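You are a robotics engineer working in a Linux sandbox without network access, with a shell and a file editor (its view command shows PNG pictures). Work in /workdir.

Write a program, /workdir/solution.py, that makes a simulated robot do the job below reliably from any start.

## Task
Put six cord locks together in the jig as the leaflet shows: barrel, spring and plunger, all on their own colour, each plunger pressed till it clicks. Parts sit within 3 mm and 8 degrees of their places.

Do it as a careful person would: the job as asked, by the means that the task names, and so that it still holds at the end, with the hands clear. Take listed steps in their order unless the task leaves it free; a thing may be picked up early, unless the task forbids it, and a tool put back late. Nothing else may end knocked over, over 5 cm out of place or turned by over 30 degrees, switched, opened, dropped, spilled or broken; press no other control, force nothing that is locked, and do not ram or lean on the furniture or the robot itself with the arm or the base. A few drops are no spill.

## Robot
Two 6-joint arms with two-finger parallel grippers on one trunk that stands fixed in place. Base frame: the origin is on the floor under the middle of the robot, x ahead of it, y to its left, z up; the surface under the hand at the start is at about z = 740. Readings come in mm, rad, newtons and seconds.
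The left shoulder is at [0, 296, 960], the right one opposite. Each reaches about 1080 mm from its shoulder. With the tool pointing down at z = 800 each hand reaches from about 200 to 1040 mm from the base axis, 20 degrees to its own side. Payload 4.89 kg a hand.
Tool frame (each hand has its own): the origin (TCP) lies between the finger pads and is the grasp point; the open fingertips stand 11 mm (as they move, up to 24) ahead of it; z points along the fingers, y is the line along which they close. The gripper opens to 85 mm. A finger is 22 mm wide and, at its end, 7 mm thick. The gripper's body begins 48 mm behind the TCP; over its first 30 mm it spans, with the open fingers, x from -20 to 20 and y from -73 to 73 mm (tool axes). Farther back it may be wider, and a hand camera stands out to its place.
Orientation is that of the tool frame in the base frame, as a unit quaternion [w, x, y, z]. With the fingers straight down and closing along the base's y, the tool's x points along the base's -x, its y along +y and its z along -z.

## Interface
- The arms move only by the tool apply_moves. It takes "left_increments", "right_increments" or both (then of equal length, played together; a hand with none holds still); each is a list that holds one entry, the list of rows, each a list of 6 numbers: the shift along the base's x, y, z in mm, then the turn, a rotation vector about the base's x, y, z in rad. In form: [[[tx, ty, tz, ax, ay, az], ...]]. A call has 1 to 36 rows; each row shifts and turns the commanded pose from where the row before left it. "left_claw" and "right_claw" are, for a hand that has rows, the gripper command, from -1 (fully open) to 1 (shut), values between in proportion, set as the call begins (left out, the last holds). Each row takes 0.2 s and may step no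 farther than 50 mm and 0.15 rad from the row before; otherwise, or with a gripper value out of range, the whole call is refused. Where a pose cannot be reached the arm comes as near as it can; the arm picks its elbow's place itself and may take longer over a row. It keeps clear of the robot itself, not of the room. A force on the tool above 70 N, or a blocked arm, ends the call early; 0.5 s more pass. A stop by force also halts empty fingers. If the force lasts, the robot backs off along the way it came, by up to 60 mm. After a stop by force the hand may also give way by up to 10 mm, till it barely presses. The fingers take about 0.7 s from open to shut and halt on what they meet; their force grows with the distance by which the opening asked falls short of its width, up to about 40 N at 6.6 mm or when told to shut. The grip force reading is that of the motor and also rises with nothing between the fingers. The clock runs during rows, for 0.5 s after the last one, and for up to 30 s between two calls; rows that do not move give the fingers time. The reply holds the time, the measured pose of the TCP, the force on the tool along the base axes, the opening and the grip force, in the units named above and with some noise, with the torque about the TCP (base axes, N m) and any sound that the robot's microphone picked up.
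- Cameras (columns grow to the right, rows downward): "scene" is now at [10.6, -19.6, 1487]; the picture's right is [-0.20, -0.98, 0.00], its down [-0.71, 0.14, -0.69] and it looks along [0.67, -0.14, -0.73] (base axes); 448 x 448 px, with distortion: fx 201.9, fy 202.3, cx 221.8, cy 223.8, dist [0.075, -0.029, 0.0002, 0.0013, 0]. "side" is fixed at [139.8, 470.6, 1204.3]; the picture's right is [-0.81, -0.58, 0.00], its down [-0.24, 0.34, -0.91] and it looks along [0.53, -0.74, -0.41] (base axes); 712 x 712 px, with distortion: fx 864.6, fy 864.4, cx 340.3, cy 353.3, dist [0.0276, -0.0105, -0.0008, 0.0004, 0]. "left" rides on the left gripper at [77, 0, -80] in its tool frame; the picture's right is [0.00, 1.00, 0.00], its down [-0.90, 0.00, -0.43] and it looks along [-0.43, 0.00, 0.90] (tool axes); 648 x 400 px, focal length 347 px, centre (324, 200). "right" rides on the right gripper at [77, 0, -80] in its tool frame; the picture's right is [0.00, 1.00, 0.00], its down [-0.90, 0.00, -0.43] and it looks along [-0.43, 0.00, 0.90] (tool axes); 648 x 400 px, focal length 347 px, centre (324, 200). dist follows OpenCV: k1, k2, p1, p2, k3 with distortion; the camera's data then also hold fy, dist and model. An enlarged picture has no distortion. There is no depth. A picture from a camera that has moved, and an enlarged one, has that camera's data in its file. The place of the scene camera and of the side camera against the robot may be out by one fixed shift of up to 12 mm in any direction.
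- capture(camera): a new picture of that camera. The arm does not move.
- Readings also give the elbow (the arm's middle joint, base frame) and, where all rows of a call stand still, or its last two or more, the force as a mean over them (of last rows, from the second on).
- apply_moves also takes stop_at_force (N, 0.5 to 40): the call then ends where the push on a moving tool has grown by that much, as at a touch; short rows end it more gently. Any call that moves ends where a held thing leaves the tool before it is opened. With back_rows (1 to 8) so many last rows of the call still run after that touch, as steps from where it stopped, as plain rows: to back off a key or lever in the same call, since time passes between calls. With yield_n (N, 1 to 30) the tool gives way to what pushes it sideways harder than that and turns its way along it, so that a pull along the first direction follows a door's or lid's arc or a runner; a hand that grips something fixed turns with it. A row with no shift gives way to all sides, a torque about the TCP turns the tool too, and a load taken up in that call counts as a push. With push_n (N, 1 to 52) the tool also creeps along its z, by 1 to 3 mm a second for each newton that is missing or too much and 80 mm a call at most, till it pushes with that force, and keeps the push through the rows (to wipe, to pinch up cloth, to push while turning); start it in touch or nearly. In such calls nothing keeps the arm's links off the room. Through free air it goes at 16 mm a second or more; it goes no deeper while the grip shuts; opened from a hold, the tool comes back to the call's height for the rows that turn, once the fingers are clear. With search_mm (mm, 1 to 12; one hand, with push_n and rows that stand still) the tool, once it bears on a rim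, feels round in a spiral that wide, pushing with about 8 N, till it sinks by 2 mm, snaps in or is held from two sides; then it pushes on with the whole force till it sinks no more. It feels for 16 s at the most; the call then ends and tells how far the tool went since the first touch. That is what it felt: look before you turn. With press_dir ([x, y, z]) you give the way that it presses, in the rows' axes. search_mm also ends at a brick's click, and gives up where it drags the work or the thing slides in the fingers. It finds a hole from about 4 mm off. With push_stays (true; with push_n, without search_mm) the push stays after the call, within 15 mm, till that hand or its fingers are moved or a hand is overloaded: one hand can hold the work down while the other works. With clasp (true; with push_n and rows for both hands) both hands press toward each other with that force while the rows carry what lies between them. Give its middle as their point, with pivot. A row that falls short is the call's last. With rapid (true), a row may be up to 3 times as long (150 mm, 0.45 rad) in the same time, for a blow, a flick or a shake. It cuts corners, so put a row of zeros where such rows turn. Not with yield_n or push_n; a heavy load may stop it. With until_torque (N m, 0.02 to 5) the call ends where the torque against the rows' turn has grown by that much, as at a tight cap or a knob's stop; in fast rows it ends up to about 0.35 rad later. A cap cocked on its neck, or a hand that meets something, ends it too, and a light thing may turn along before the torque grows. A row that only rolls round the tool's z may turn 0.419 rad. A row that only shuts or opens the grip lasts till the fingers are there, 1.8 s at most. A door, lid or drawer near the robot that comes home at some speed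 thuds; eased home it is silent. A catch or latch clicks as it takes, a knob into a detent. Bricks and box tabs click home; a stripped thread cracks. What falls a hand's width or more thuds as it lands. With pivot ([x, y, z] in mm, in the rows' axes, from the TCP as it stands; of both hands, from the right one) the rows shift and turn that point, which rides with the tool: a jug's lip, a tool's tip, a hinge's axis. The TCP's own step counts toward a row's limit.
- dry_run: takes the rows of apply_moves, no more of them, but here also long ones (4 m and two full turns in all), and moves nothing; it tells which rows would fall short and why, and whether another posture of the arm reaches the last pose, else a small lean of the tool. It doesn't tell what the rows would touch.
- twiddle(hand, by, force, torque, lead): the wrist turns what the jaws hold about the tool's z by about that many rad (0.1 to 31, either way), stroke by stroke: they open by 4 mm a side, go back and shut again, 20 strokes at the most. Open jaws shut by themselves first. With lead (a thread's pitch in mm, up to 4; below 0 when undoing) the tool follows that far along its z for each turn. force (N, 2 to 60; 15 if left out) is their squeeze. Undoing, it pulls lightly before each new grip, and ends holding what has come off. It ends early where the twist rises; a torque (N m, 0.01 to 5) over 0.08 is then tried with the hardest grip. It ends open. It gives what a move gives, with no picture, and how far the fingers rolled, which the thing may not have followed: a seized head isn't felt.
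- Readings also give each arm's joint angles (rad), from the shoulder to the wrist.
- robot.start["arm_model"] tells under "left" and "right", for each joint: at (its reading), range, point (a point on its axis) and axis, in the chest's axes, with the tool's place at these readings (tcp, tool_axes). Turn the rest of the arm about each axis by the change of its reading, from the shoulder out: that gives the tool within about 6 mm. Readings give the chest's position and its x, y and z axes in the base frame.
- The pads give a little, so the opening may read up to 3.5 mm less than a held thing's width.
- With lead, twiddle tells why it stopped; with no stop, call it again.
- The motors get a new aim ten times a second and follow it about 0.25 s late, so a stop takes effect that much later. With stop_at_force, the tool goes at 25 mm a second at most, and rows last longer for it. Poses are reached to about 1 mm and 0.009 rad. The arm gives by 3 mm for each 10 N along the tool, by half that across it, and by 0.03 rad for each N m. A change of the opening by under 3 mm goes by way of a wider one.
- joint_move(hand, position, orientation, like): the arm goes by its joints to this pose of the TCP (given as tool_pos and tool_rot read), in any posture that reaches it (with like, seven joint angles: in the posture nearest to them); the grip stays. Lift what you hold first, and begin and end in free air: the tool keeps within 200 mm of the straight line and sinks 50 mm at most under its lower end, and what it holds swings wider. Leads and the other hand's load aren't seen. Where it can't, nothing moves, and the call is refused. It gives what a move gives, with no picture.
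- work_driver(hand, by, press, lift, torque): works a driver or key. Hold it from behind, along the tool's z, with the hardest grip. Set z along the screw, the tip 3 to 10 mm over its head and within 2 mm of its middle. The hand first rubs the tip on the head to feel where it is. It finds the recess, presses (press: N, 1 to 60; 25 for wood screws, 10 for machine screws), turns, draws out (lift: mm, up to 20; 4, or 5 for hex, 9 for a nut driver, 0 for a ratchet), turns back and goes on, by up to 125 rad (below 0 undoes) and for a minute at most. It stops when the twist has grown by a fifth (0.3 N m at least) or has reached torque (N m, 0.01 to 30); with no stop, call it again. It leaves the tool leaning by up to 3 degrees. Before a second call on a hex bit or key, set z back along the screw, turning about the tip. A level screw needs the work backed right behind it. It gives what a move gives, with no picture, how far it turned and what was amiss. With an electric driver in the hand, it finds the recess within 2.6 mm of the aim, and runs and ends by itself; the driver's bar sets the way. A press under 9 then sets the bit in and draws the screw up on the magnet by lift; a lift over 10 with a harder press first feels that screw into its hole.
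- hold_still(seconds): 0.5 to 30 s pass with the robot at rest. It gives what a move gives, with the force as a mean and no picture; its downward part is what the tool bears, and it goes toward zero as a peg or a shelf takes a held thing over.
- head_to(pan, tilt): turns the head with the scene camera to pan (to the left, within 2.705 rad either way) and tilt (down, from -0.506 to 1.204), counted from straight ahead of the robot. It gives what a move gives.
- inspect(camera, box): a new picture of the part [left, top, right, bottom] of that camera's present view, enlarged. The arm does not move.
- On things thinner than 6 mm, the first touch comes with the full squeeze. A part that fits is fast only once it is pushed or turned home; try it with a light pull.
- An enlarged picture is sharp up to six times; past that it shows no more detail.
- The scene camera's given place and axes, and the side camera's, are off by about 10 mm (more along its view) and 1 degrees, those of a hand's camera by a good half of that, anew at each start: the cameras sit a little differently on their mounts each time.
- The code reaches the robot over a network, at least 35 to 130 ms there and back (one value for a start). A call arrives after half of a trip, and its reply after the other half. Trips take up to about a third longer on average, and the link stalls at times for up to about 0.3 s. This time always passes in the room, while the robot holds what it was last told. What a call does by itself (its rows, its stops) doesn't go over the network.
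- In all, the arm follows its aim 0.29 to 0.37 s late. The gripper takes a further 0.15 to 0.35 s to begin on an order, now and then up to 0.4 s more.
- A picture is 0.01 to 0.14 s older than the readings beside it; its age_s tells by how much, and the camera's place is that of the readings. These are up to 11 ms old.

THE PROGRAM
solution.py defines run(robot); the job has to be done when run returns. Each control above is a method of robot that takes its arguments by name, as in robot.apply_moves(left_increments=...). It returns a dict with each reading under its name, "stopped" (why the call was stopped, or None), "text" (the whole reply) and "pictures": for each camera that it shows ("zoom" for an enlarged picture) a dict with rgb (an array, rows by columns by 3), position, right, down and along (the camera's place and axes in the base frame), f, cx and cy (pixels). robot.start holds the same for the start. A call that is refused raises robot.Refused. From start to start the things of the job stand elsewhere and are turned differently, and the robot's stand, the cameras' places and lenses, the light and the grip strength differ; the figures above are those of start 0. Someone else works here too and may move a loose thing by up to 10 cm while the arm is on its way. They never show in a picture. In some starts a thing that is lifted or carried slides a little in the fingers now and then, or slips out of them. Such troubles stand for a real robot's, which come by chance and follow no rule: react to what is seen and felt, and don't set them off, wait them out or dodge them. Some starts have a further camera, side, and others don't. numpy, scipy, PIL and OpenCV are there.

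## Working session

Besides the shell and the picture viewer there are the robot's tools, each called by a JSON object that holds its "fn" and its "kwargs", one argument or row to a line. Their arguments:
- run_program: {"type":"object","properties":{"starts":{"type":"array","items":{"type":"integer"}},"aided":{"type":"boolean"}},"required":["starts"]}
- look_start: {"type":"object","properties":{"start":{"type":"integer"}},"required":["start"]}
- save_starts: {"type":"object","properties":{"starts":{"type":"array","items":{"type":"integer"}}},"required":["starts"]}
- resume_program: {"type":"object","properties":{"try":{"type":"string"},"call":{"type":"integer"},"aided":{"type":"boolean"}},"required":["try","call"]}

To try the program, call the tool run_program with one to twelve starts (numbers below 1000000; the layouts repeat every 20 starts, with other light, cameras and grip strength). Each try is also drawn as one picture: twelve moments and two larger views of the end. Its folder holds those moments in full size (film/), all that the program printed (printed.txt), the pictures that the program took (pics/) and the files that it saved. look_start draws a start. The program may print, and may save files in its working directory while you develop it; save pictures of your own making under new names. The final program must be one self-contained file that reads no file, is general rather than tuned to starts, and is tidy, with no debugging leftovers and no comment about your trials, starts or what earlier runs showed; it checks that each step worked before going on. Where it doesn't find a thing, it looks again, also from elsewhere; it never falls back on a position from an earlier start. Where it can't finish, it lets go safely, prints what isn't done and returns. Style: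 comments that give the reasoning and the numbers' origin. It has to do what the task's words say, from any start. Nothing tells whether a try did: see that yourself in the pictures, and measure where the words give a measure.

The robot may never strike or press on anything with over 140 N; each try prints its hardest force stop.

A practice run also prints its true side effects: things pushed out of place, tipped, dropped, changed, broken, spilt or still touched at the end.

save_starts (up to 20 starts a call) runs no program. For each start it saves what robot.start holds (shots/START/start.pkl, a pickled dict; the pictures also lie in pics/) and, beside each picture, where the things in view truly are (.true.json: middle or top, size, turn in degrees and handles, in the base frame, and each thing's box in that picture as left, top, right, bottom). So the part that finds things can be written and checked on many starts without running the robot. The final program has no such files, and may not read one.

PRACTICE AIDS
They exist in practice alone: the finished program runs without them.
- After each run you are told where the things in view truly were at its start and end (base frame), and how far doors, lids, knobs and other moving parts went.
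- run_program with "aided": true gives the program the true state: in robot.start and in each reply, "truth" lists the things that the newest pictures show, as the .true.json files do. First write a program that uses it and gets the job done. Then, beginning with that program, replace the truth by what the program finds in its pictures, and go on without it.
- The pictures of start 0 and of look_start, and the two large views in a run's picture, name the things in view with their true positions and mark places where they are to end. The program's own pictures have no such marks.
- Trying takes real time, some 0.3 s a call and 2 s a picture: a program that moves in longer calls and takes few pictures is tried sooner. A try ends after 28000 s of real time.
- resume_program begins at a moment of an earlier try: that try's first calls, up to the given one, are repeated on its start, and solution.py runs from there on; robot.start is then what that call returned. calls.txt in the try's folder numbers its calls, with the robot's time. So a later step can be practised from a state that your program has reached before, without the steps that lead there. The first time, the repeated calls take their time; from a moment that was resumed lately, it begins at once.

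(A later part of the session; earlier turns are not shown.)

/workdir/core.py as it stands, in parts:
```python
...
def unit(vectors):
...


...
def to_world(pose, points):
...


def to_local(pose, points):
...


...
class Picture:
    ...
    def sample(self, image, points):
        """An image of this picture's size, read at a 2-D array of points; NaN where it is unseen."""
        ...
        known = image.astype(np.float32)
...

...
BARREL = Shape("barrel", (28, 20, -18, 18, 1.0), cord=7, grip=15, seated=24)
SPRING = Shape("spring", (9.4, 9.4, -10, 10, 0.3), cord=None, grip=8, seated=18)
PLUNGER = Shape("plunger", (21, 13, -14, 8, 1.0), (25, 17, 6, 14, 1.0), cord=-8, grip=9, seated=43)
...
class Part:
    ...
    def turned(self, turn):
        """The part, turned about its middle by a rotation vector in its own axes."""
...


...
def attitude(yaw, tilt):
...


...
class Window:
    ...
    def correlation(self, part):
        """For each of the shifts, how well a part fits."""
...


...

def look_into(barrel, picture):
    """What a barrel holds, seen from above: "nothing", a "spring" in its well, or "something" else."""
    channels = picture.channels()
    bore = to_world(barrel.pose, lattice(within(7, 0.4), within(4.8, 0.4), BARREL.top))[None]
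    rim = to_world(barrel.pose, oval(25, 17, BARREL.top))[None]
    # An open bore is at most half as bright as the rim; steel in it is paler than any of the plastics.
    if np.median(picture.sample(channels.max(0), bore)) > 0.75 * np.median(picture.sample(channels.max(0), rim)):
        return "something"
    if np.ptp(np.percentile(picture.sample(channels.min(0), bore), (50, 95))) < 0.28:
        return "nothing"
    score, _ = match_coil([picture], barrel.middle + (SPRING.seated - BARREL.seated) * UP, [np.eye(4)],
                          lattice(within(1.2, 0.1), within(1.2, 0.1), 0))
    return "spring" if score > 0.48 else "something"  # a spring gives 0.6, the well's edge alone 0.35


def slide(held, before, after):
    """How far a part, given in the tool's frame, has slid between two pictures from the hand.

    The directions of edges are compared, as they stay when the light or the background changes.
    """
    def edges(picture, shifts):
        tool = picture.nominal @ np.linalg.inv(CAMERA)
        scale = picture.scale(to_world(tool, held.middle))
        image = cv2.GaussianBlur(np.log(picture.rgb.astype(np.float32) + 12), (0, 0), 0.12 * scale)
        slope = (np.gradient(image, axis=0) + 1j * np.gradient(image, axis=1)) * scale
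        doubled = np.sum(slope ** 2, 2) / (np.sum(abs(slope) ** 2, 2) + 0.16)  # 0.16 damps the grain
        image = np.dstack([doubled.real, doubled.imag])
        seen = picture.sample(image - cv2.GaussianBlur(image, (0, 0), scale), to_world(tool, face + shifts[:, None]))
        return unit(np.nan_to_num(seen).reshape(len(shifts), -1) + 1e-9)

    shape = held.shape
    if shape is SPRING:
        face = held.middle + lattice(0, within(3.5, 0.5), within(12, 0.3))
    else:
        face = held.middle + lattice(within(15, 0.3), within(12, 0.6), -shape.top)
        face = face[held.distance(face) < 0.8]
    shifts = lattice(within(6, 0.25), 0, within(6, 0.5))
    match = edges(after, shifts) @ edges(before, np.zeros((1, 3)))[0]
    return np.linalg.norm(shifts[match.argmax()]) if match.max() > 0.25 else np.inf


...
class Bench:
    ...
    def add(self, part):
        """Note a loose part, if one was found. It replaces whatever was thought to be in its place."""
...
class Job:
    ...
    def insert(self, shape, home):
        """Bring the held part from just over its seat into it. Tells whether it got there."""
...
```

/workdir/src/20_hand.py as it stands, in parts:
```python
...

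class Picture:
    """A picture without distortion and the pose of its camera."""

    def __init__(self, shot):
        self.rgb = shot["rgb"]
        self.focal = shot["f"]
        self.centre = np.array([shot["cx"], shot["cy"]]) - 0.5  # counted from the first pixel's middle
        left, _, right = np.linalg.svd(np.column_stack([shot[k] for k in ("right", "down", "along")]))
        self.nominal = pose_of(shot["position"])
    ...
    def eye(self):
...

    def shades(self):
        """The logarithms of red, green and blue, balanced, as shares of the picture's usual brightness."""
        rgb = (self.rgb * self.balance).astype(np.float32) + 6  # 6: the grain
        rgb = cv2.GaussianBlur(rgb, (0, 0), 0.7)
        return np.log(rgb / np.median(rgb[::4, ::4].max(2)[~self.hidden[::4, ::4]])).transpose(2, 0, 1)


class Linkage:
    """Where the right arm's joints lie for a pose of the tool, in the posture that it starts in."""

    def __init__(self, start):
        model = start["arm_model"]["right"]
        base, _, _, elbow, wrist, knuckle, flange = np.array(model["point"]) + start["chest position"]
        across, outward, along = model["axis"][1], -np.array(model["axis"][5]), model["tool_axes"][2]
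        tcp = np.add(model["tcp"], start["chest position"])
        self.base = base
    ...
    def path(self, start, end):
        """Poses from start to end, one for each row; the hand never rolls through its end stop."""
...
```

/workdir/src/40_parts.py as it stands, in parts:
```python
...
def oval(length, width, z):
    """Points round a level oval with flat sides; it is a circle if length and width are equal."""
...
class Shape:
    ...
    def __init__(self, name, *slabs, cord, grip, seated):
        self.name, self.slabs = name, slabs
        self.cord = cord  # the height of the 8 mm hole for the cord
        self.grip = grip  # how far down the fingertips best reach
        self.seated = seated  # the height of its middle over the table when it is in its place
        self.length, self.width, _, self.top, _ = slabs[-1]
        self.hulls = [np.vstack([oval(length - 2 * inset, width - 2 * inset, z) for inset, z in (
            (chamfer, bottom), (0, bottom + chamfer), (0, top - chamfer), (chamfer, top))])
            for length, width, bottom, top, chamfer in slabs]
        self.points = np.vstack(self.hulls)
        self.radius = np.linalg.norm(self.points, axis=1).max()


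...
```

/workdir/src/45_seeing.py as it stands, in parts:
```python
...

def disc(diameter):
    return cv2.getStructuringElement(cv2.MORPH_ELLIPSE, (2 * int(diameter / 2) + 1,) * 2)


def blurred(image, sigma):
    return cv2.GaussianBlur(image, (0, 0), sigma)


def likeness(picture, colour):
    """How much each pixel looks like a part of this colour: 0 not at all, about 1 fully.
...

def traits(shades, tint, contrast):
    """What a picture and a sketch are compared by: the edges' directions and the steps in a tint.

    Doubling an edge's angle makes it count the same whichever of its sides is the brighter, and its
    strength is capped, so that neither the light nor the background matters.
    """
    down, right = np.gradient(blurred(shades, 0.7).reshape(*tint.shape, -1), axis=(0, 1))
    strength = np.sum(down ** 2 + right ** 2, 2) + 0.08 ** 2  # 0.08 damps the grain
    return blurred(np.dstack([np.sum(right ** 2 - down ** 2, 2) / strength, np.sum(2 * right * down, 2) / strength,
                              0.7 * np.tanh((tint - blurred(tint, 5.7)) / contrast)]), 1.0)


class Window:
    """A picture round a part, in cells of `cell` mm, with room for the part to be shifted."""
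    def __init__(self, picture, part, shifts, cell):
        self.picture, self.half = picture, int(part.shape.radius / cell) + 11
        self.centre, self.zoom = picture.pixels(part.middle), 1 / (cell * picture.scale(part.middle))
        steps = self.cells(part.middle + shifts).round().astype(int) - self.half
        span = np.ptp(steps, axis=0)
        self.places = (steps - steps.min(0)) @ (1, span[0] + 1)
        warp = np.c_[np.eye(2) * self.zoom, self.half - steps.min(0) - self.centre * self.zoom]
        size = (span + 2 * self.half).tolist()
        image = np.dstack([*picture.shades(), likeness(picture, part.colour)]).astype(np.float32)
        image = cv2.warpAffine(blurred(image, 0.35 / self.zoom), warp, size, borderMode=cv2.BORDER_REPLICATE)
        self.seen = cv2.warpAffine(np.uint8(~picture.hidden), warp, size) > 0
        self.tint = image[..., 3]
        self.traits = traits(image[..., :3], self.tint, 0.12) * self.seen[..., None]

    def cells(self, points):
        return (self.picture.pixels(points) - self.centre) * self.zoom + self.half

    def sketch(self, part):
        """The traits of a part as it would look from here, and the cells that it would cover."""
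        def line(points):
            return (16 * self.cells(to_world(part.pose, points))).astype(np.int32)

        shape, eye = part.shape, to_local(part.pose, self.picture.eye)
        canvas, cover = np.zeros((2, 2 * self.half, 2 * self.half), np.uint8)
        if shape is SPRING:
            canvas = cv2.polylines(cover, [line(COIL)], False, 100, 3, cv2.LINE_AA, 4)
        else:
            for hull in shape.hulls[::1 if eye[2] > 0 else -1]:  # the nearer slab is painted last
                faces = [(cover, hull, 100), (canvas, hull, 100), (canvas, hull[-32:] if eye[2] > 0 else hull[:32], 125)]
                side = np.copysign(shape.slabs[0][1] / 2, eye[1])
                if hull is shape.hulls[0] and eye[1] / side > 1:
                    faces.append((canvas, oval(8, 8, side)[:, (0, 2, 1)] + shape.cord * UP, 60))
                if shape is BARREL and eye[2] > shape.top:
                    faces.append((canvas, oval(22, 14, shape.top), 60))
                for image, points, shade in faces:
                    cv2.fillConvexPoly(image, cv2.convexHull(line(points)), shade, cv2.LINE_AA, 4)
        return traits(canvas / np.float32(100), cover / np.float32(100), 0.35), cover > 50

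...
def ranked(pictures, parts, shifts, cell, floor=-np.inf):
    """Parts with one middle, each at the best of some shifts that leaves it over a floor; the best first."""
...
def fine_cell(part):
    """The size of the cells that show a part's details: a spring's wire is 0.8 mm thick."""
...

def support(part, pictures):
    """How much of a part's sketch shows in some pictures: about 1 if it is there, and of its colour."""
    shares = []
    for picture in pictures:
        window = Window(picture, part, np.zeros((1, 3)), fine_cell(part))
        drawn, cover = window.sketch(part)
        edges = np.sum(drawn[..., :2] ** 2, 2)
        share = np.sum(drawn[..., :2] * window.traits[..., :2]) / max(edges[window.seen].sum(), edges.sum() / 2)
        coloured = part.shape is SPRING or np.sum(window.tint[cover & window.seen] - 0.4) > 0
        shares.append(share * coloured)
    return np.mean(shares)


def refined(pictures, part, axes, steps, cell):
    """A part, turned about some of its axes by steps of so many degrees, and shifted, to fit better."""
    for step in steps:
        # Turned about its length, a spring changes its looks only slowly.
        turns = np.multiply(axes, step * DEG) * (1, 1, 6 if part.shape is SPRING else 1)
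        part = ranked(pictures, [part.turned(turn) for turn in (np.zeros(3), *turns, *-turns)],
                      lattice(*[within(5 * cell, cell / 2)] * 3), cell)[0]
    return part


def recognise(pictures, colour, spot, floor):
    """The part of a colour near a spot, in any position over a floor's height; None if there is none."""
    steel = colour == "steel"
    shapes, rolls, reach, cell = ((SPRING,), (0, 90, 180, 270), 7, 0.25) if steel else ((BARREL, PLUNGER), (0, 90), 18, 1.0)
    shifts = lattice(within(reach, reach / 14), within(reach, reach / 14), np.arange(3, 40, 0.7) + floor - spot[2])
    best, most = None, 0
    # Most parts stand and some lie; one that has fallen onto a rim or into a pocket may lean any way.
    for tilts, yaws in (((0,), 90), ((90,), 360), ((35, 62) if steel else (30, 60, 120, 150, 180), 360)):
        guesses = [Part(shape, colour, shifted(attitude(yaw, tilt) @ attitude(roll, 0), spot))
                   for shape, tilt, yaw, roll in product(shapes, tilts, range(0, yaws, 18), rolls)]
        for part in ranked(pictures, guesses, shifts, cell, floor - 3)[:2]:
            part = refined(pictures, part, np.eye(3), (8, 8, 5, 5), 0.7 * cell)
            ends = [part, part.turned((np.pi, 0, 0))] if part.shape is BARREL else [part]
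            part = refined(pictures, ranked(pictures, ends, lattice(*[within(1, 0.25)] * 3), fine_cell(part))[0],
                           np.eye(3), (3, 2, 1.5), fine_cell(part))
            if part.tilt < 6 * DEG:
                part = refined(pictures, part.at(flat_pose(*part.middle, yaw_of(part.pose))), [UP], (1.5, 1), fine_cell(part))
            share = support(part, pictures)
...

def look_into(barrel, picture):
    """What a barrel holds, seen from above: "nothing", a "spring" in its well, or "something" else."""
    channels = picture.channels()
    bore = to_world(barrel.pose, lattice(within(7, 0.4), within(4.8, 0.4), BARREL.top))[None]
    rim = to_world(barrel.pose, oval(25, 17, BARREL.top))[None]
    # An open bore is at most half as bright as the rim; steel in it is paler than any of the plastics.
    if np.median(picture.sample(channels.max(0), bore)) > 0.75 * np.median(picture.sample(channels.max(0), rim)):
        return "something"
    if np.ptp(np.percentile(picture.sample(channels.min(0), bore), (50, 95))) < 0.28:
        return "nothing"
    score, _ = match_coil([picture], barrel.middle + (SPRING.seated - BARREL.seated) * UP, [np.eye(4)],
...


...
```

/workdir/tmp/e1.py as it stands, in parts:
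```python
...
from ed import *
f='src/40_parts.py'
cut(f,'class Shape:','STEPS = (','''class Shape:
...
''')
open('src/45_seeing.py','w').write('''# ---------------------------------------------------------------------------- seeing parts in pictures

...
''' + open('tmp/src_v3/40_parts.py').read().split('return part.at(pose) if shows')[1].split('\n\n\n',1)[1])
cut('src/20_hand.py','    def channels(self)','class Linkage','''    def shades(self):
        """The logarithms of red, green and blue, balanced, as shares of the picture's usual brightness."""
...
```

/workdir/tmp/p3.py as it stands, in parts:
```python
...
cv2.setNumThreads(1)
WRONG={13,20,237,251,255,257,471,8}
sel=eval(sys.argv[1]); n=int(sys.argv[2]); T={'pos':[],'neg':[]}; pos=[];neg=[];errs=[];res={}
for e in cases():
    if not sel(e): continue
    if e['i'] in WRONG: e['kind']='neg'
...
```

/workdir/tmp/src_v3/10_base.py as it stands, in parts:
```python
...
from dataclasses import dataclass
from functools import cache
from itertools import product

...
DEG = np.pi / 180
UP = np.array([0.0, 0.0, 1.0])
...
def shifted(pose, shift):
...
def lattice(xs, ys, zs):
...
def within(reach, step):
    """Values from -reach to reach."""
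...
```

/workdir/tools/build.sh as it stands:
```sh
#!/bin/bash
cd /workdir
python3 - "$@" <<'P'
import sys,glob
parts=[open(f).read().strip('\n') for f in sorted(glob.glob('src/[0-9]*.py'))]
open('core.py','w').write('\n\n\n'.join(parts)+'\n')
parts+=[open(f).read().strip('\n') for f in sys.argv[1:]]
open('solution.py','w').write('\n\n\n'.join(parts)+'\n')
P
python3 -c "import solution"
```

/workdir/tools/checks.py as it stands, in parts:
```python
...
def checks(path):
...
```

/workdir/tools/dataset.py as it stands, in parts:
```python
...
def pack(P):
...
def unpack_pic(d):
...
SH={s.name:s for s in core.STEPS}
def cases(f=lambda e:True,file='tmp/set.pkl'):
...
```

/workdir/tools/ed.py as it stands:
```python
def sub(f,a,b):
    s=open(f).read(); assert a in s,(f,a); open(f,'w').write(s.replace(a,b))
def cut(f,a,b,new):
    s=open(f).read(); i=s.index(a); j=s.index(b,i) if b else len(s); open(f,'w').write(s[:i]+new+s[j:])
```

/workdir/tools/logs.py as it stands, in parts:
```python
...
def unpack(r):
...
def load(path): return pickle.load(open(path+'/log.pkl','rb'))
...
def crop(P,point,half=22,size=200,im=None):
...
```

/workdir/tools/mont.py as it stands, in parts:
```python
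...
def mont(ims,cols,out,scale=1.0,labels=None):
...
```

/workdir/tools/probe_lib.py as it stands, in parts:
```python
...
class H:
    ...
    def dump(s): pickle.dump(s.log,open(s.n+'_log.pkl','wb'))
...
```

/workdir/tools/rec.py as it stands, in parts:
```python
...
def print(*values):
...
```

View /workdir/tmp/b1.png

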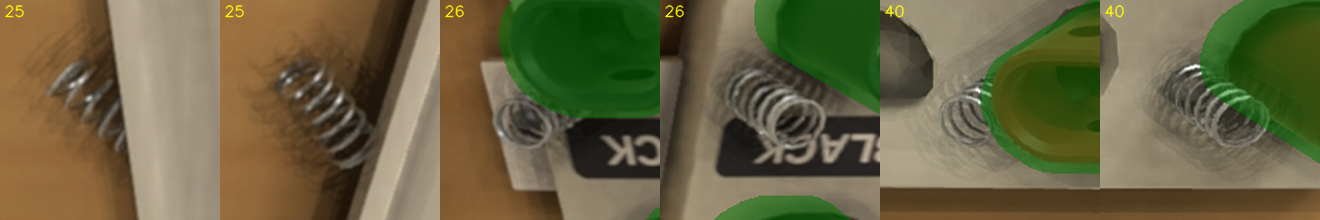

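```bash
cd /workdir; cat > tmp/e2.py <<'E'
import sys; sys.path.insert(0,'tools')
from ed import *
f='src/45_seeing.py'
sub('src/10_base.py','import cache\n','import cache, cached_property\n')
cut('src/20_hand.py','    def shades(self)','class Linkage','''    @cached_property
    def shades(self):
        """The logarithms of red, green and blue, balanced, as shares of the picture's usual brightness."""
        rgb = blurred((self.rgb * self.balance).astype(np.float32), 0.7) + 6  # 6: the grain
        return np.log(rgb / np.median(rgb.max(2)[~self.hidden]))


''')
sub('src/20_hand.py','class Picture:','''def blurred(image, sigma):
    return cv2.GaussianBlur(image, (0, 0), sigma)


class Picture:''')
cut(f,'def blurred','def traits','''def likeness(shades, colour):
    """How much each pixel looks like a part of this colour: 0 not at all, about 1 fully.

    Each ramp runs from the most that wood, trays and shadows show to the least that a part shows.
    """
    red, green, blue = np.moveaxis(shades, -1, 0)
    if colour == "red":
        return np.interp(red - green, (0.4, 0.8), (0, 1))
    if colour == "blue":
        return np.interp(blue - red, (0.1, 0.5), (0, 1))
    if colour == "black":  # dark and, unlike a shadow on wood, without a hue
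        hue = np.ptp(shades, axis=-1)
        return np.interp(-shades.max(-1) - 0.7 * hue, (-0.3, 1.6), (0, 1.4)) * np.interp(hue, (0.35, 0.7), (1, 0))
    return 2 * (blue - red)  # steel has no colour of its own, but is bluer than what it lies on


def coils(shades, scale):
    """From 0 to 1, how much each pixel lies among thin lines, bluish or dark, at `scale` pixels a mm."""
    red, _, blue = cv2.split(np.exp(shades))
    lines = np.maximum(cv2.morphologyEx(blue, cv2.MORPH_TOPHAT, disc(5)),
                       cv2.morphologyEx(red, cv2.MORPH_BLACKHAT, disc(5)))
    lines = np.interp(lines, (0.06, 0.2), (0, 255)).astype(np.uint8)
    # Closing fills a spring's coil, 8 mm wide inside; opening then removes single lines such as edges.
    filled = cv2.morphologyEx(lines, cv2.MORPH_CLOSE, disc(8.5 * scale))
    return cv2.morphologyEx(filled, cv2.MORPH_OPEN, disc(5 * scale)) / 255


''')
cut(f,'        image = np.dstack([*picture','    def cells','''        shades = cv2.warpAffine(blurred(picture.shades, 0.3 / self.zoom), warp, size, borderMode=cv2.BORDER_REPLICATE)
        self.seen = cv2.warpAffine(np.uint8(~picture.hidden), warp, size) > 0
        self.tint = likeness(shades, part.colour).astype(np.float32)
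        self.traits = traits(shades, self.tint, 0.12) * self.seen[..., None]

''')
cut(f,'def support','def look_into','''def support(part, pictures):
    """How much of a part's sketch shows in some pictures: about 1 if it is there, and of its colour."""
    shares = []
    for picture in pictures:
        window = Window(picture, part, np.zeros((1, 3)), fine_cell(part))
        drawn, cover = window.sketch(part)
        edges = np.sum(drawn[..., :2] ** 2, 2)
        share = np.sum(drawn[..., :2] * window.traits[..., :2]) / max(edges[window.seen].sum(), edges.sum() / 2)
        if part.shape is SPRING:
            shares.append(share / 0.72)  # a wire is too thin to give full edges
        else:
            shares.append(share * (np.sum(window.tint[cover & window.seen] - 0.4) > 0))
    return np.mean(shares)


def refined(pictures, part, axes, steps, cell):
    """A part, turned about some of its axes by steps of so many degrees, and shifted, to fit better."""
    for step in steps:
        # Turned about its length, a spring changes its looks only slowly.
        turns = np.multiply(axes, step * DEG) * (1, 1, 6 if part.shape is SPRING else 1)
        part = ranked(pictures, [part.turned(turn) for turn in (np.zeros(3), *turns, *-turns)],
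                      lattice(*[within(5 * cell, cell / 2)] * 3), cell)[0]
    return part


def recognise(pictures, colour, spot, floor):
    """The part of a colour that fits best near a spot, over a floor's height, and its support."""
    shapes, reach, cell, rolls, leans = (BARREL, PLUNGER), 18, 1.0, (0, 90), (15, 40, 65, 115, 145, 180)
    if colour == "steel":
        shapes, reach, cell, rolls, leans = (SPRING,), 7, 0.25, (0, 90, 180, 270), (20, 45, 68)
    shifts = lattice(within(reach, reach / 14), within(reach, reach / 14), np.arange(3, 40, 0.6) + floor - spot[2])
    best, most = None, 0.0
    # Most parts stand and some lie; one that has fallen onto a rim or into a pocket may lean any way.
    for tilts, circle, axes, tries in (((0,), 90, [UP], 2), ((90,), 360, np.eye(3), 2), (leans, 360, np.eye(3), 4)):
        guesses = [Part(shape, colour, shifted(attitude(yaw, tilt) @ attitude(roll, 0), spot))
                   for shape, tilt, yaw, roll in product(shapes, tilts, range(0, circle, 18), rolls)]
        for part in ranked(pictures, guesses, shifts, cell, floor - 3)[:tries]:
            part, fine = refined(pictures, part, axes, (8, 8, 5, 5), 0.7 * cell), fine_cell(part)
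            if part.shape is BARREL and part.tilt > 0:  # its ends differ only in the details
                part = ranked(pictures, [part, part.turned((np.pi, 0, 0))], lattice(*[within(1, 0.25)] * 3), fine)[0]
            part = refined(pictures, part, axes, (3, 2, 1.5, 1), fine)
            share = support(part, pictures) - 0.03 * (part.tilt > 0)  # a free tilt always fits a little better
            if share > most and part.foot > floor - 2.5:
                best, most = part, share
            if most > SURE:
                return best, most
    return best, most


def confirm(part, picture, tolerance):
    """A part, shifted level to fit a new picture; None unless it shows within `tolerance` mm."""
    found = ranked([picture], [part], lattice(within(4, 0.1), within(4, 0.1), 0), 0.21)[0]
    shows = support(found, [picture]) > LIKELY
    return found if shows and np.linalg.norm(found.middle - part.middle) < tolerance else None


''')
sub(f,'def disc(','''# Support for a part: one in clear view has 0.8 to 1.1, a look-alike such as a pocket 0.65 at most.
LIKELY, ENOUGH, SURE = 0.55, 0.68, 0.8


def disc(''')
E
python3 tmp/e2.py; tools/build.sh; sed -i "s/WRONG={13,20,237,251,255,257,471,8}/WRONG={13,20,237,251,255,257,471}/; s/    if not sel(e): continue/    if not sel(e) or e['i']==8: continue/" tmp/p3.py
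(timeout 570 python3 tmp/p3.py "lambda e:e['colour']=='steel' and (e['kind']=='drop' or e['kind']=='pos' and (float(e['old'].split()[-1])<0.58 or e['i']%10==0) or e['kind']=='neg' and e['i']%12==0)" 2 s > tmp/o1.txt 2>&1 &) ; timeout 560 python3 tmp/p3.py "lambda e:e['i']<65 and e['colour']!='steel' and (e['truth']['tilt']>0 or e['i']%4==0)" 2 d; sleep 5; cat tmp/o1.txt
```

```text
none 13 neg
BAD 55 black oval plunger 52 -> plunger 0.56 [-1.86 -0.24  1.66] 40
BAD 60 blue lock barrel 68 -> barrel 0.88 [ 0.08 -0.28 -0.04] 43
pos 32 [(0.69, 28), (0.7, 21), (0.75, 31), (0.75, 64), (0.79, 14), (0.83, 12), (0.83, 17), (0.84, 11)] med 0.905 neg 1 [(0.46, 20)] rms [0.52 0.37 0.41 1.94] {'pos': '3.7s', 'neg': '12.8s'}
BAD 165 steel barrel spring 0 -> spring 0.79 [-0.01 -0.    3.54] 0
```

```bash
cd /workdir; cat tmp/o1.txt; cat > tmp/e3.py <<'E'
import sys; sys.path.insert(0,'tools')
from ed import *
f='src/45_seeing.py'
cut(f,'            part, fine = refined(','            share = support','''            part = refined(pictures, part, axes, (8, 8, 5, 5), 0.7 * cell)
            part = refined(pictures, part, axes, (3, 2, 1.5, 1), fine_cell(part))
            if part.shape is BARREL and part.tilt > 0:  # its ends differ only in the details
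                part = max(part, part.turned((np.pi, 0, 0)), key=lambda part: support(part, pictures))
''')
E
python3 tmp/e3.py; tools/build.sh; (timeout 570 python3 tmp/p3.py "lambda e:e['i'] in(55,28,21,9,41,40,26)" 4 x > tmp/o1.txt 2>&1 &) ; timeout 560 python3 tmp/p3.py "lambda e:e['i']<65 and e['colour']!='steel' and e['truth']['tilt']>0 and 'barrel' in e['truth']['name']" 2 d; sleep 20; cat tmp/o1.txt
```

```text
BAD 165 steel barrel spring 0 -> spring 0.79 [-0.01 -0.    3.54] 0
none 13 neg
BAD 60 blue lock barrel 68 -> barrel 0.86 [-0.19 -0.01 -0.12] 43
BAD 61 red lock barrel 75 -> barrel 0.90 [-0.75  0.4  -0.69] 30
pos 13 [(0.78, 14), (0.78, 31), (0.83, 17), (0.84, 11), (0.84, 12), (0.88, 30), (0.89, 57), (0.9, 59)] med 0.89 neg 0 [] rms [0.46 0.38 0.54 1.65] {'pos': '4.2s', 'neg': '15.5s'}
pos 35 [(0.55, 40), (0.69, 26), (0.72, 25), (0.76, 24), (0.8, 110), (0.81, 23), (0.82, 38), (0.82, 41)] med 1.05 neg 6 [(0.18, 528), (0.22, 192), (0.24, 444), (0.38, 168), (0.56, 408), (0.58, 471)] rms [0.45 0.33 0.64 0.63] {'pos': '3.5s', 'neg': '14.3s'}
```

```bash
cd /workdir; cat tmp/o1.txt | head -5; cat > tmp/v3.py <<'E'
import sys; sys.path.insert(0,'tools')
from dataset import *
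from core import *
res=pickle.load(open(sys.argv[1],'rb')); ids=list(map(int,sys.argv[2:]))
S=pickle.load(open('tmp/set.pkl','rb')); ims=[];lab=[]
for i in ids:
    e=S[i]; s,n,pose=res[i]; p=Part(SH[n],e['colour'],pose)
    if p.tilt>90*DEG: p=p.turned((np.pi,0,0))
    for d in e['pics'][:2]:
        P=unpack_pic(d); w=Window(P,p,np.zeros((1,3)),0.35); T,c=w.sketch(p)
        im=np.dstack([np.zeros_like(c),np.linalg.norm(w.traits[...,:2],axis=2),np.linalg.norm(T[...,:2],axis=2)])
        ims+=[cv2.resize((im*255).clip(0,255).astype(np.uint8),(320,320))]; lab.append('%d %.3f %.3f'%(i,w.correlation(p)[0],w.correlation(p.turned((np.pi,0,0)))[0]))
mont(ims,4,'tmp/b1.png',labels=lab)
E
python3 tmp/v3.py tmp/p3_d.pkl 60 61 30 3
```

```text
pos 7 [(0.6, 40), (0.64, 28), (0.8, 55), (0.83, 21), (0.84, 41), (0.85, 9), (0.85, 26)] med 0.83 neg 0 [] rms [0.7  0.43 0.31 2.59] {'pos': '14.6s'}
.82, 38), (0.82, 41)] med 1.05 neg 6 [(0.18, 528), (0.22, 192), (0.24, 444), (0.38, 168), (0.56, 408), (0.58, 471)] rms [0.45 0.33 0.64 0.63] {'pos': '3.5s', 'neg': '14.3s'}
```

View /workdir/tmp/b1.png

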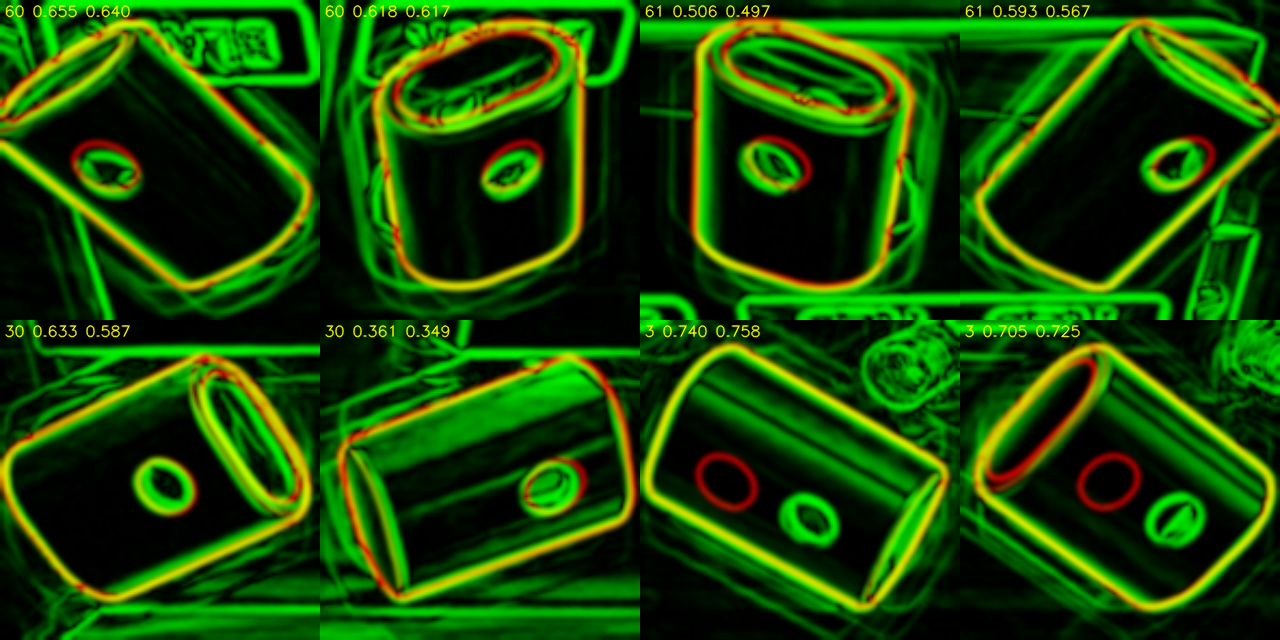

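```bash
cd /workdir; cat > tmp/p5.py <<'E'
import sys; sys.path.insert(0,'tools')
from dataset import *
from core import *
res={}
for f in ('a',33,69): res.update(pickle.load(open('tmp/p1_%s.pkl'%f,'rb')))
acc={}
for e in cases():
    if e['i'] not in res or not e['truth']: continue
    s,n,pose=res[e['i']]; p=Part(SH[n],e['colour'],pose)
    if np.linalg.norm(p.middle-e['truth']['centre'])>1.5: continue
    for P in e['pics']:
        eye=to_local(pose,P.eye); im=P.shades.max(2); side=np.copysign(p.shape.slabs[0][1]/2,eye[1])
        if abs(unit(eye)[1])>0.5 and (n=='barrel' or abs(unit(eye)[2])<0.4):
            v=P.sample(im,to_world(pose,lattice(within(12,0.2),side,within(18,0.2)).reshape(121,-1,3))); acc.setdefault(n,[]).append(v-np.nanmedian(v[30:90,60:120]))
        if n=='barrel' and unit(eye)[2]>0.8:
            v=P.sample(im,to_world(pose,lattice(within(15,0.2),within(12,0.2),18).reshape(151,-1,3))); acc.setdefault('top',[]).append(v-np.nanmedian(v[8:16,50:70]))
for k,v in acc.items():
    m=np.nanmean(v,0); print(k,len(v))
    if k=='top': print(' x',m[:25,60][::2],'\n y',m[75,:35][::2])
    else:
        z=within(18,0.2); col=m[60]; lo=(col<np.nanmin(col[30:-20])/2)&(abs(z)<14); print(' z',z[lo].min(),z[lo].max()); zc=int((z[lo].mean()+18)/0.2); x=within(12,0.2); r=(m[:,zc]<m[50:70,zc].min()/2)&(abs(x)<7); print(' x',x[r].min(),x[r].max())
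E
python3 tmp/p5.py 2>&1 | grep -v -i warn
```

```text
  v=P.sample(im,to_world(pose,lattice(within(15,0.2),within(12,0.2),18).reshape(151,-1,3))); acc.setdefault('top',[]).append(v-np.nanmedian(v[8:16,50:70]))
top 126
 x [ 0.1   0.11  0.1   0.03 -0.07 -0.05  0.02  0.07  0.06 -0.05 -0.22 -0.36 -0.49] 
 y [ 0.06  0.05  0.04  0.03  0.03  0.01 -0.04 -0.04 -0.03 -0.02 -0.11 -0.25 -0.46 -0.66 -0.75 -0.84 -0.88 -0.91]
barrel 89
 z 2.799999999999926 9.799999999999901
 x -3.000000000000032 3.5999999999999446
plunger 25
 z -10.200000000000028 -3.8000000000000504
 x -3.4000000000000306 3.3999999999999453
```

```bash
cd /workdir; cat > tmp/e4.py <<'E'
import sys; sys.path.insert(0,'tools')
from ed import *
f='src/45_seeing.py'
sub(f,'oval(8, 8, side)','oval(7, 7, side)')
sub('src/40_parts.py','8 mm hole','7 mm hole'); sub('src/40_parts.py','cord=7,','cord=6.3,'); sub('src/40_parts.py','cord=-8','cord=-7')
sub(f,'part = max(part, part.turned((np.pi, 0, 0)), key=lambda part: support(part, pictures))','part = ranked(pictures, [part, part.turned((np.pi, 0, 0))], np.zeros((1, 3)), fine_cell(part))[0]')
E
python3 tmp/e4.py; tools/build.sh; (timeout 570 python3 tmp/p3.py "lambda e:e['colour']!='steel' and (e['kind']=='pos' and e['i']%4==0 or e['i'] in(519,571,425,65,385,379,341,351,377,339,427,155,241))" 2 x > tmp/o1.txt 2>&1 &) ; timeout 560 python3 tmp/p3.py "lambda e:e['i']<65 and e['colour']!='steel' and e['truth']['tilt']>0 " 2 d; sleep 100; cat tmp/o1.txt; cat tools/checks.py
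```

```text
none 13 neg
BAD 55 black oval plunger 52 -> plunger 0.55 [-1.86 -0.24  1.66] 41
pos 27 [(0.7, 28), (0.72, 21), (0.78, 31), (0.79, 64), (0.81, 14), (0.85, 12), (0.85, 60), (0.87, 17)] med 0.92 neg 0 [] rms [0.49 0.39 0.51 1.86] {'pos': '4.1s', 'neg': '10.4s'}
BAD 256 black lock barrel 0 -> barrel 0.50 [17.16  1.65 -9.84] 90
none 339 neg
BAD 340 black lock barrel 90 -> barrel 0.58 [ 0.59 -3.04 -3.25] -3
none 351 neg
none 377 neg
none 385 neg
pos 33 [(0.84, 328), (0.86, 564), (0.87, 96), (0.87, 400), (0.87, 552), (0.88, 576), (0.9, 484), (0.91, 216)] med 0.93 neg 9 [(0.34, 427), (0.35, 425), (0.35, 519), (0.39, 571), (0.42, 65), (0.51, 241), (0.67, 379), (0.68, 341)] rms [0.38 0.34 0.58 0.21] {'pos': '1.4s', 'neg': '10.5s'}
from logs import *
import re
def picture_at(L,i,mount,balance):
    """Picture of call i (1-based as in dev.txt)"""
    class R:
        start=unpack(L[0][2])
        def inspect(s,**k): return unpack(L[i-1][2])
        capture=inspect
    h=core.Hand(R()); h.mount_error=mount; h.balance=balance
    j=i-2
    while 'right_tool_pos' not in L[j][2]: j-=1
    h.reply=L[j][2]
    return h.picture(None if L[i-1][0]=='capture' else h.pose[:3,3],50)
def checks(path):
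    L=load(path); S={k:pickle.loads(v) for k,v in pickle.load(open(path+'/states.pkl','rb')).items()}
    for line in open(path+'/dev.txt'):
        m=re.match(r'(\d+)   confirm (\w+) barrel \[(\S+) (\S+) 76[34]\.\d\] t0 y(89|9[01])',line)
        if m:
            i=int(m[1]); ks=[k for k in S if k>=i]; s=S[min(ks)] if ks else S[max(S)]
            lock=min((core.Lock(*l) for l in s['locks']),key=lambda l:np.hypot(l.pocket[0,3]-float(m[3]),l.pocket[1,3]-float(m[4])))
            if not ks and path[-2:]!='13' : lock.has=-1
            yield i,lock,picture_at(L,i,s['mount'],s['balance'])
def examined(path):
    """(call, colour, spot, pictures, truth near) for each examine of a run with dev.txt"""
    L=load(path); s=pickle.loads(list(pickle.load(open(path+'/states.pkl','rb')).values())[0])
    for line in open(path+'/dev.txt'):
        m=re.match(r'(\d+) examine (\w+) \[(\S+) (\S+) (\S+)\] -> (.*)',line)
        if m:
            i=int(m[1]); idx=[j for j in range(i,i-8,-1) if L[j-1][0]=='inspect'][:2][::-1]; spot=np.array([float(m[k]) for k in (3,4,5)])
            T=[t for j in range(i-4,min(i+2,len(L))) for t in L[j][2].get('truth',[]) if np.hypot(*(np.array(t['centre'])-spot)[:2])<15]
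            yield dict(call=i,colour=m[2],spot=spot,pics=[picture_at(L,j,s['mount'],s['balance']) for j in idx],truth=T[0] if T else None,result=m[6],path=path)
```

```bash
cd /workdir; cat > tmp/e5.py <<'E'
import sys; sys.path.insert(0,'tools')
from ed import *
f='src/45_seeing.py'
cut(f,'def look_into','def slide','''def look_into(barrel, picture):
    """What a barrel holds, seen from above: "nothing", a "spring" in its well, or "something" else."""
    brightest, darkest = np.exp(picture.shades.max(2)), np.exp(picture.shades.min(2))
    bore = to_world(barrel.pose, lattice(within(7, 0.4), within(4.8, 0.4), BARREL.top))[None]
    rim = to_world(barrel.pose, oval(25, 17, BARREL.top))[None]
    # An open bore is at most half as bright as the rim; steel in it is paler than any of the plastics.
    if np.median(picture.sample(brightest, bore)) > 0.75 * np.median(picture.sample(brightest, rim)):
        return "something"
    if np.ptp(np.percentile(picture.sample(darkest, bore), (50, 95))) < 0.28:
        return "nothing"
    seat = shifted(barrel.pose, (SPRING.seated - BARREL.seated) * UP)
    springs = [Part(SPRING, "steel", seat @ attitude(roll, 0)) for roll in range(0, 360, 30)]
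    spring = ranked([picture], springs, lattice(within(1.2, 0.1), within(1.2, 0.1), 0), 0.21)[0]
    return "spring" if support(spring, [picture]) > SURE else "something"


''')
E
python3 tmp/e5.py; tools/build.sh; cat > tmp/p6.py <<'E'
import sys; sys.path.insert(0,'tools')
from checks import *
from core import *
out={}
for path in sorted(glob.glob('runs/017_*'))[int(sys.argv[1])::2]+sorted(glob.glob('runs/01[0-4]_*'))[int(sys.argv[1])::2]:
    try: C=list(checks(path))
    except Exception as ex: continue
    seen=set()
    for i,lock,P in C:
        key=(tuple(lock.pocket[:2,3]),lock.has)
        if key in seen: continue
        seen.add(key)
        b=lock.part(BARREL); f=ranked([P],[b],lattice(within(4,0.1),within(4,0.1),0),0.21)[0]; sb=support(f,[P])
        seat=shifted(f.pose,-6*UP); sp=ranked([P],[Part(SPRING,'steel',seat@attitude(r,0)) for r in range(0,360,30)],lattice(within(1.2,0.1),within(1.2,0.1),0),0.21)[0]
        w=Window(P,sp,np.zeros((1,3)),0.21); d,c=w.sketch(sp)
        out.setdefault(lock.has,[]).append((sb,np.linalg.norm(f.middle-b.middle),support(sp,[P]),np.sum(d[...,2]*w.traits[...,2])/np.sum(d[...,2]**2),look_into(f,P),path[5:],i,lock.colour))
for h,v in out.items():
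    a=np.array([x[:4] for x in v]); print(h,len(v),'min',a.min(0),'p10',np.percentile(a,10,axis=0),'med',np.median(a,0),'max',a.max(0),Counter(x[4] for x in v))
    print('   low barrel',[(round(float(x[0]),2),*x[5:]) for x in sorted(v)[:3]])
E
(python3 tmp/p6.py 0 > tmp/o1.txt 2>&1 &); python3 tmp/p6.py 1; sleep 20; cat tmp/o1.txt
```

```text
1 49 min [ 0.95  0.14  0.53 -0.15] p10 [ 1.01  0.31  0.62 -0.09] med [1.04 0.45 0.94 0.09] max [1.09 1.   1.11 0.48] Counter({'nothing': 49})
   low barrel [(0.95, '017_start5', 323, 'black'), (1.01, '013_start2', 171, 'black'), (1.01, '017_start15', 254, 'black')]
0 1 min [0.   3.13 0.58 0.17] p10 [0.   3.13 0.58 0.17] med [0.   3.13 0.58 0.17] max [0.   3.13 0.58 0.17] Counter({'something': 1})
   low barrel [(0.0, '017_start17', 778, 'black')]
2 17 min [1.   0.22 0.76 0.03] p10 [1.03 0.28 0.92 0.08] med [1.06 0.5  1.5  0.75] max [1.1  1.06 1.67 1.03] Counter({'spring': 16, 'something': 1})
   low barrel [(1.0, '013_start11', 332, 'black'), (1.02, '013_start2', 313, 'black'), (1.04, '013_start2', 294, 'black')]
3 14 min [ 0.72  0.14  0.02 -0.01] p10 [0.74 0.25 0.03 0.01] med [0.8  0.64 0.05 0.03] max [0.85 0.99 0.1  0.1 ] Counter({'something': 14})
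   low barrel [(0.72, '013_start8', 597, 'black'), (0.73, '013_start8', 527, 'black'), (0.75, '013_start8', 543, 'blue')]
-1 17 min [ 0.72  0.14 -0.   -0.01] p10 [0.74 0.39 0.01 0.01] med [0.8  0.57 0.05 0.03] max [0.85 0.72 0.1  0.12] Counter({'something': 17})
   low barrel [(0.72, '013_start8', 637, 'black'), (0.73, '013_start8', 633, 'blue'), (0.75, '013_start8', 639, 'blue')]
1 49 min [ 0.99  0.14  0.54 -0.23] p10 [ 1.01  0.32  0.64 -0.06] med [1.04 0.5  0.95 0.1 ] max [1.1  0.98 1.08 0.51] Counter({'nothing': 49})
   low barrel [(0.99, '017_start18', 253, 'blue'), (1.01, '017_start3', 152, 'black'), (1.01, '013_start13', 156, 'black')]
2 28 min [0.99 0.14 0.93 0.02] p10 [1.03 0.2  0.99 0.11] med [1.07 0.46 1.44 0.8 ] max [1.16 0.78 1.6  1.01] Counter({'spring': 28})
   low barrel [(0.99, '013_start13', 281, 'black'), (1.0, '013_start3', 301, 'black'), (1.02, '017_start3', 307, 'black')]
3 19 min [ 0.73  0.22  0.02 -0.01] p10 [ 0.75  0.28  0.03 -0.  ] med [0.81 0.5  0.07 0.04] max [0.88 1.12 0.16 0.08] Counter({'something': 19})
   low barrel [(0.73, '013_start10', 583, 'blue'), (0.74, '013_start10', 546, 'black'), (0.76, '013_start10', 564, 'black')]
-1 24 min [ 0.76  0.22  0.02 -0.03] p10 [0.78 0.4  0.04 0.  ] med [0.81 0.6  0.08 0.04] max [1.04 1.04 0.95 0.08] Counter({'something': 23, 'nothing': 1})
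   low barrel [(0.76, '013_start10', 695, 'black'), (0.76, '017_start16', 600, 'blue'), (0.78, '013_start10', 699, 'blue')]
```

```bash
cd /workdir; cat > tmp/p7.py <<'E'
import sys; sys.path.insert(0,'tools')
from checks import *
from dataset import pack
from core import *
out=[]
for path in sorted(glob.glob('runs/017_*'))+sorted(glob.glob('runs/01[0-4]_*')):
    try: C=list(checks(path))
    except Exception as ex: continue
    seen=set()
    for i,lock,P in C:
        key=(tuple(lock.pocket[:2,3]),lock.has)
        if key in seen or lock.has not in(1,2): continue
        seen.add(key)
        b=lock.part(BARREL); f=ranked([P],[b],lattice(within(4,0.1),within(4,0.1),0),0.21)[0]
        P.__dict__.pop('shades'); out.append((path[5:],i,lock.has,lock.colour,f.pose,pack(P)))
pickle.dump(out,open('tmp/wells.pkl','wb'))
E
python3 tmp/p7.py; cat > tmp/p8.py <<'E'
import sys; sys.path.insert(0,'tools')
from dataset import *
from core import *
rows=[]
for name,i,has,colour,pose,d in pickle.load(open('tmp/wells.pkl','rb')):
    P=unpack_pic(d); seat=shifted(pose,-6*UP); sp=ranked([P],[Part(SPRING,'steel',seat@attitude(r,0)) for r in range(0,360,30)],lattice(within(1.2,0.1),within(1.2,0.1),0),0.21)[0]
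    rows.append((has,support(sp,[P]),colour,crop(P,pose[:3,3]+4*UP,15,160),name,i))
a=sorted([r for r in rows if r[0]==2],key=lambda r:r[1]); b=sorted([r for r in rows if r[0]==1],key=lambda r:-r[1])
sel=a[:16]+a[-4:]+b[:4]
mont([r[3] for r in sel],8,'tmp/b1.png',labels=['%d %.2f %s'%(r[0],r[1],r[4][:3]+r[4][9:]) for r in sel])
E
python3 tmp/p8.py
```

```text
(no output)
```

View /workdir/tmp/b1.png

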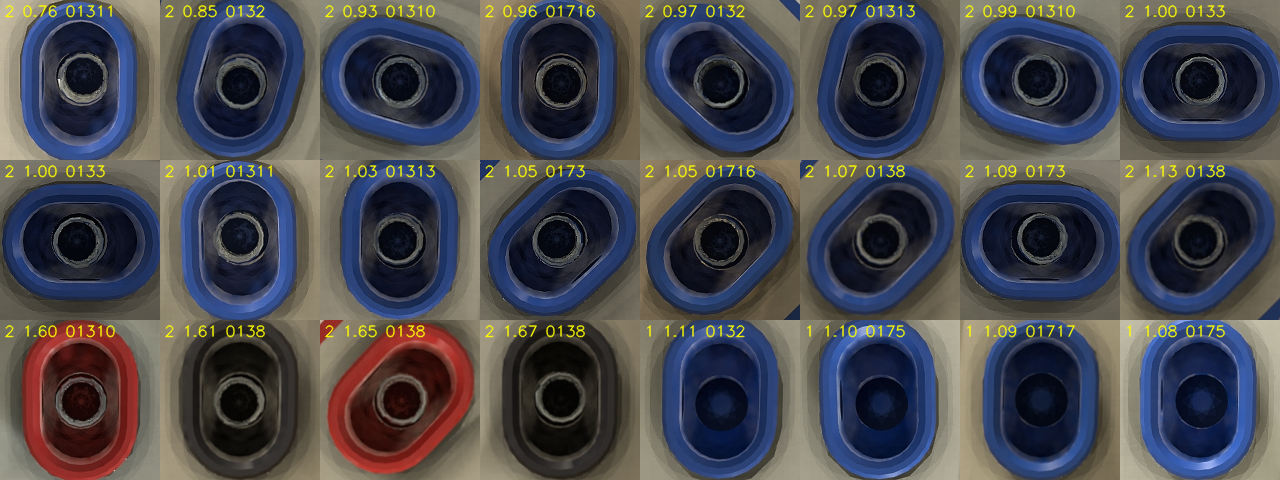

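```bash
cd /workdir; cat > tmp/p8.py <<'E'
import sys; sys.path.insert(0,'tools')
from dataset import *
from core import *
rows=[]
for name,i,has,colour,pose,d in pickle.load(open('tmp/wells.pkl','rb')):
    P=unpack_pic(d); dk=np.exp(P.shades.min(2)); br=np.exp(P.shades.max(2))
    bore=to_world(pose,lattice(within(7,0.4),within(4.8,0.4),18))[None]; rim=to_world(pose,oval(25,17,18))[None]
    v=P.sample(dk,bore); o=[]
    for off in (0,2.5):
        rings=P.sample(dk,to_world(pose,oval(8.4,8.4,3)+(off,0,0)+lattice(within(1.2,0.2),within(1.2,0.2),0)[:,None]))
        o.append((np.percentile(rings,15,axis=1).max()-np.median(v))/np.ptp(np.percentile(v,(50,95))))
    rows.append([has,np.median(P.sample(br,bore))/np.median(P.sample(br,rim)),np.ptp(np.percentile(v,(50,95)))]+o)
R=np.array(rows)
for h in(1,2): print(h,np.percentile(R[R[:,0]==h][:,1:],(0,5,50,95,100),axis=0).T)
E
python3 tmp/p8.py
```

```text
1 [[ 0.23  0.23  0.41  0.51  0.55]
 [ 0.07  0.08  0.11  0.16  0.2 ]
 [-0.54 -0.46 -0.29 -0.18 -0.14]
 [-0.56 -0.35 -0.21 -0.11 -0.09]]
2 [[ 0.31  0.33  0.39  0.47  0.48]
 [ 0.41  0.44  0.52  0.59  0.66]
 [ 0.68  0.75  0.84  0.94  0.96]
 [-0.15 -0.12 -0.08  0.07  0.16]]
```

```bash
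cd /workdir; grep -n -B4 -A2 "slide inf" runs/017_*/dev.txt | cut -c1-190 | head -30; grep -h "slide" runs/017_*/dev.txt | awk '{print $3}' | sort -n | uniq -c | tr '\n' ' '
```

```text
runs/017_start5/dev.txt-45-254 stock [] 18 boxes 3
runs/017_start5/dev.txt-46-254 pick black barrel [546.5 59.9 761.5] t0 y10.5 lean [-0.0 0.1] hold [0.0 0.0 27.2] 28 42 to black barrel [670.7 -232.1 764.4] t0 y89.9
runs/017_start5/dev.txt-47-257   confirm black barrel [546.5 59.9 761.5] t0 y10.5 -> [-0.3 -0.0 0.0] 0.74
runs/017_start5/dev.txt-48-261   held [0.1 0.0 27.9] 28.10
runs/017_start5/dev.txt:49:268   slide inf
runs/017_start5/dev.txt-50-268 PRINT The black barrel has slid in the fingers and is taken afresh.
runs/017_start5/dev.txt-51-279 examine black [784.4 -150.3 757.3] -> black barrel [784.2 -150.2 758.4] t0 y-69.6 0.84
runs/017_start5/dev.txt-52-279 pick black barrel [784.2 -150.2 758.4] t0 y-69.6 lean [-0.1 -0.0] hold [-0.0 -0.1 27.2] 28 42 to black barrel [670.7 -232.1 764.4] t0 y-90.1
runs/017_start5/dev.txt-53-282   confirm black barrel [784.2 -150.2 758.4] t0 y-69.6 -> [-0.1 -0.0 -0.0] 0.69
runs/017_start5/dev.txt-54-286   held [0.0 0.0 27.2] 27.90
runs/017_start5/dev.txt:55:292   slide inf
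runs/017_start5/dev.txt-56-292 PRINT The black barrel has slid in the fingers and is taken afresh.
runs/017_start5/dev.txt-57-303 examine black [784.0 -150.4 758.2] -> black barrel [785.3 -150.4 758.4] t0 y103.7 0.83
     85 0.00       2 inf       1 0.71       1 1.12       1 2.50       1 3.51 
```

```bash
cd /workdir; cat > tmp/v4.py <<'E'
import sys; sys.path.insert(0,'tools')
from logs import *
L=load('runs/017_start5'); ims=[]
for a,b in((260,269),(285,293)):
    for i in range(a,b):
        if L[i][0]=='inspect': ims.append(cv2.resize(cv2.cvtColor(unpack(L[i][2])['pictures']['zoom']['rgb'],cv2.COLOR_RGB2BGR),(324,200)))
mont(ims,4,'tmp/b1.png')
E
python3 tmp/v4.py
```

```text
(no output)
```

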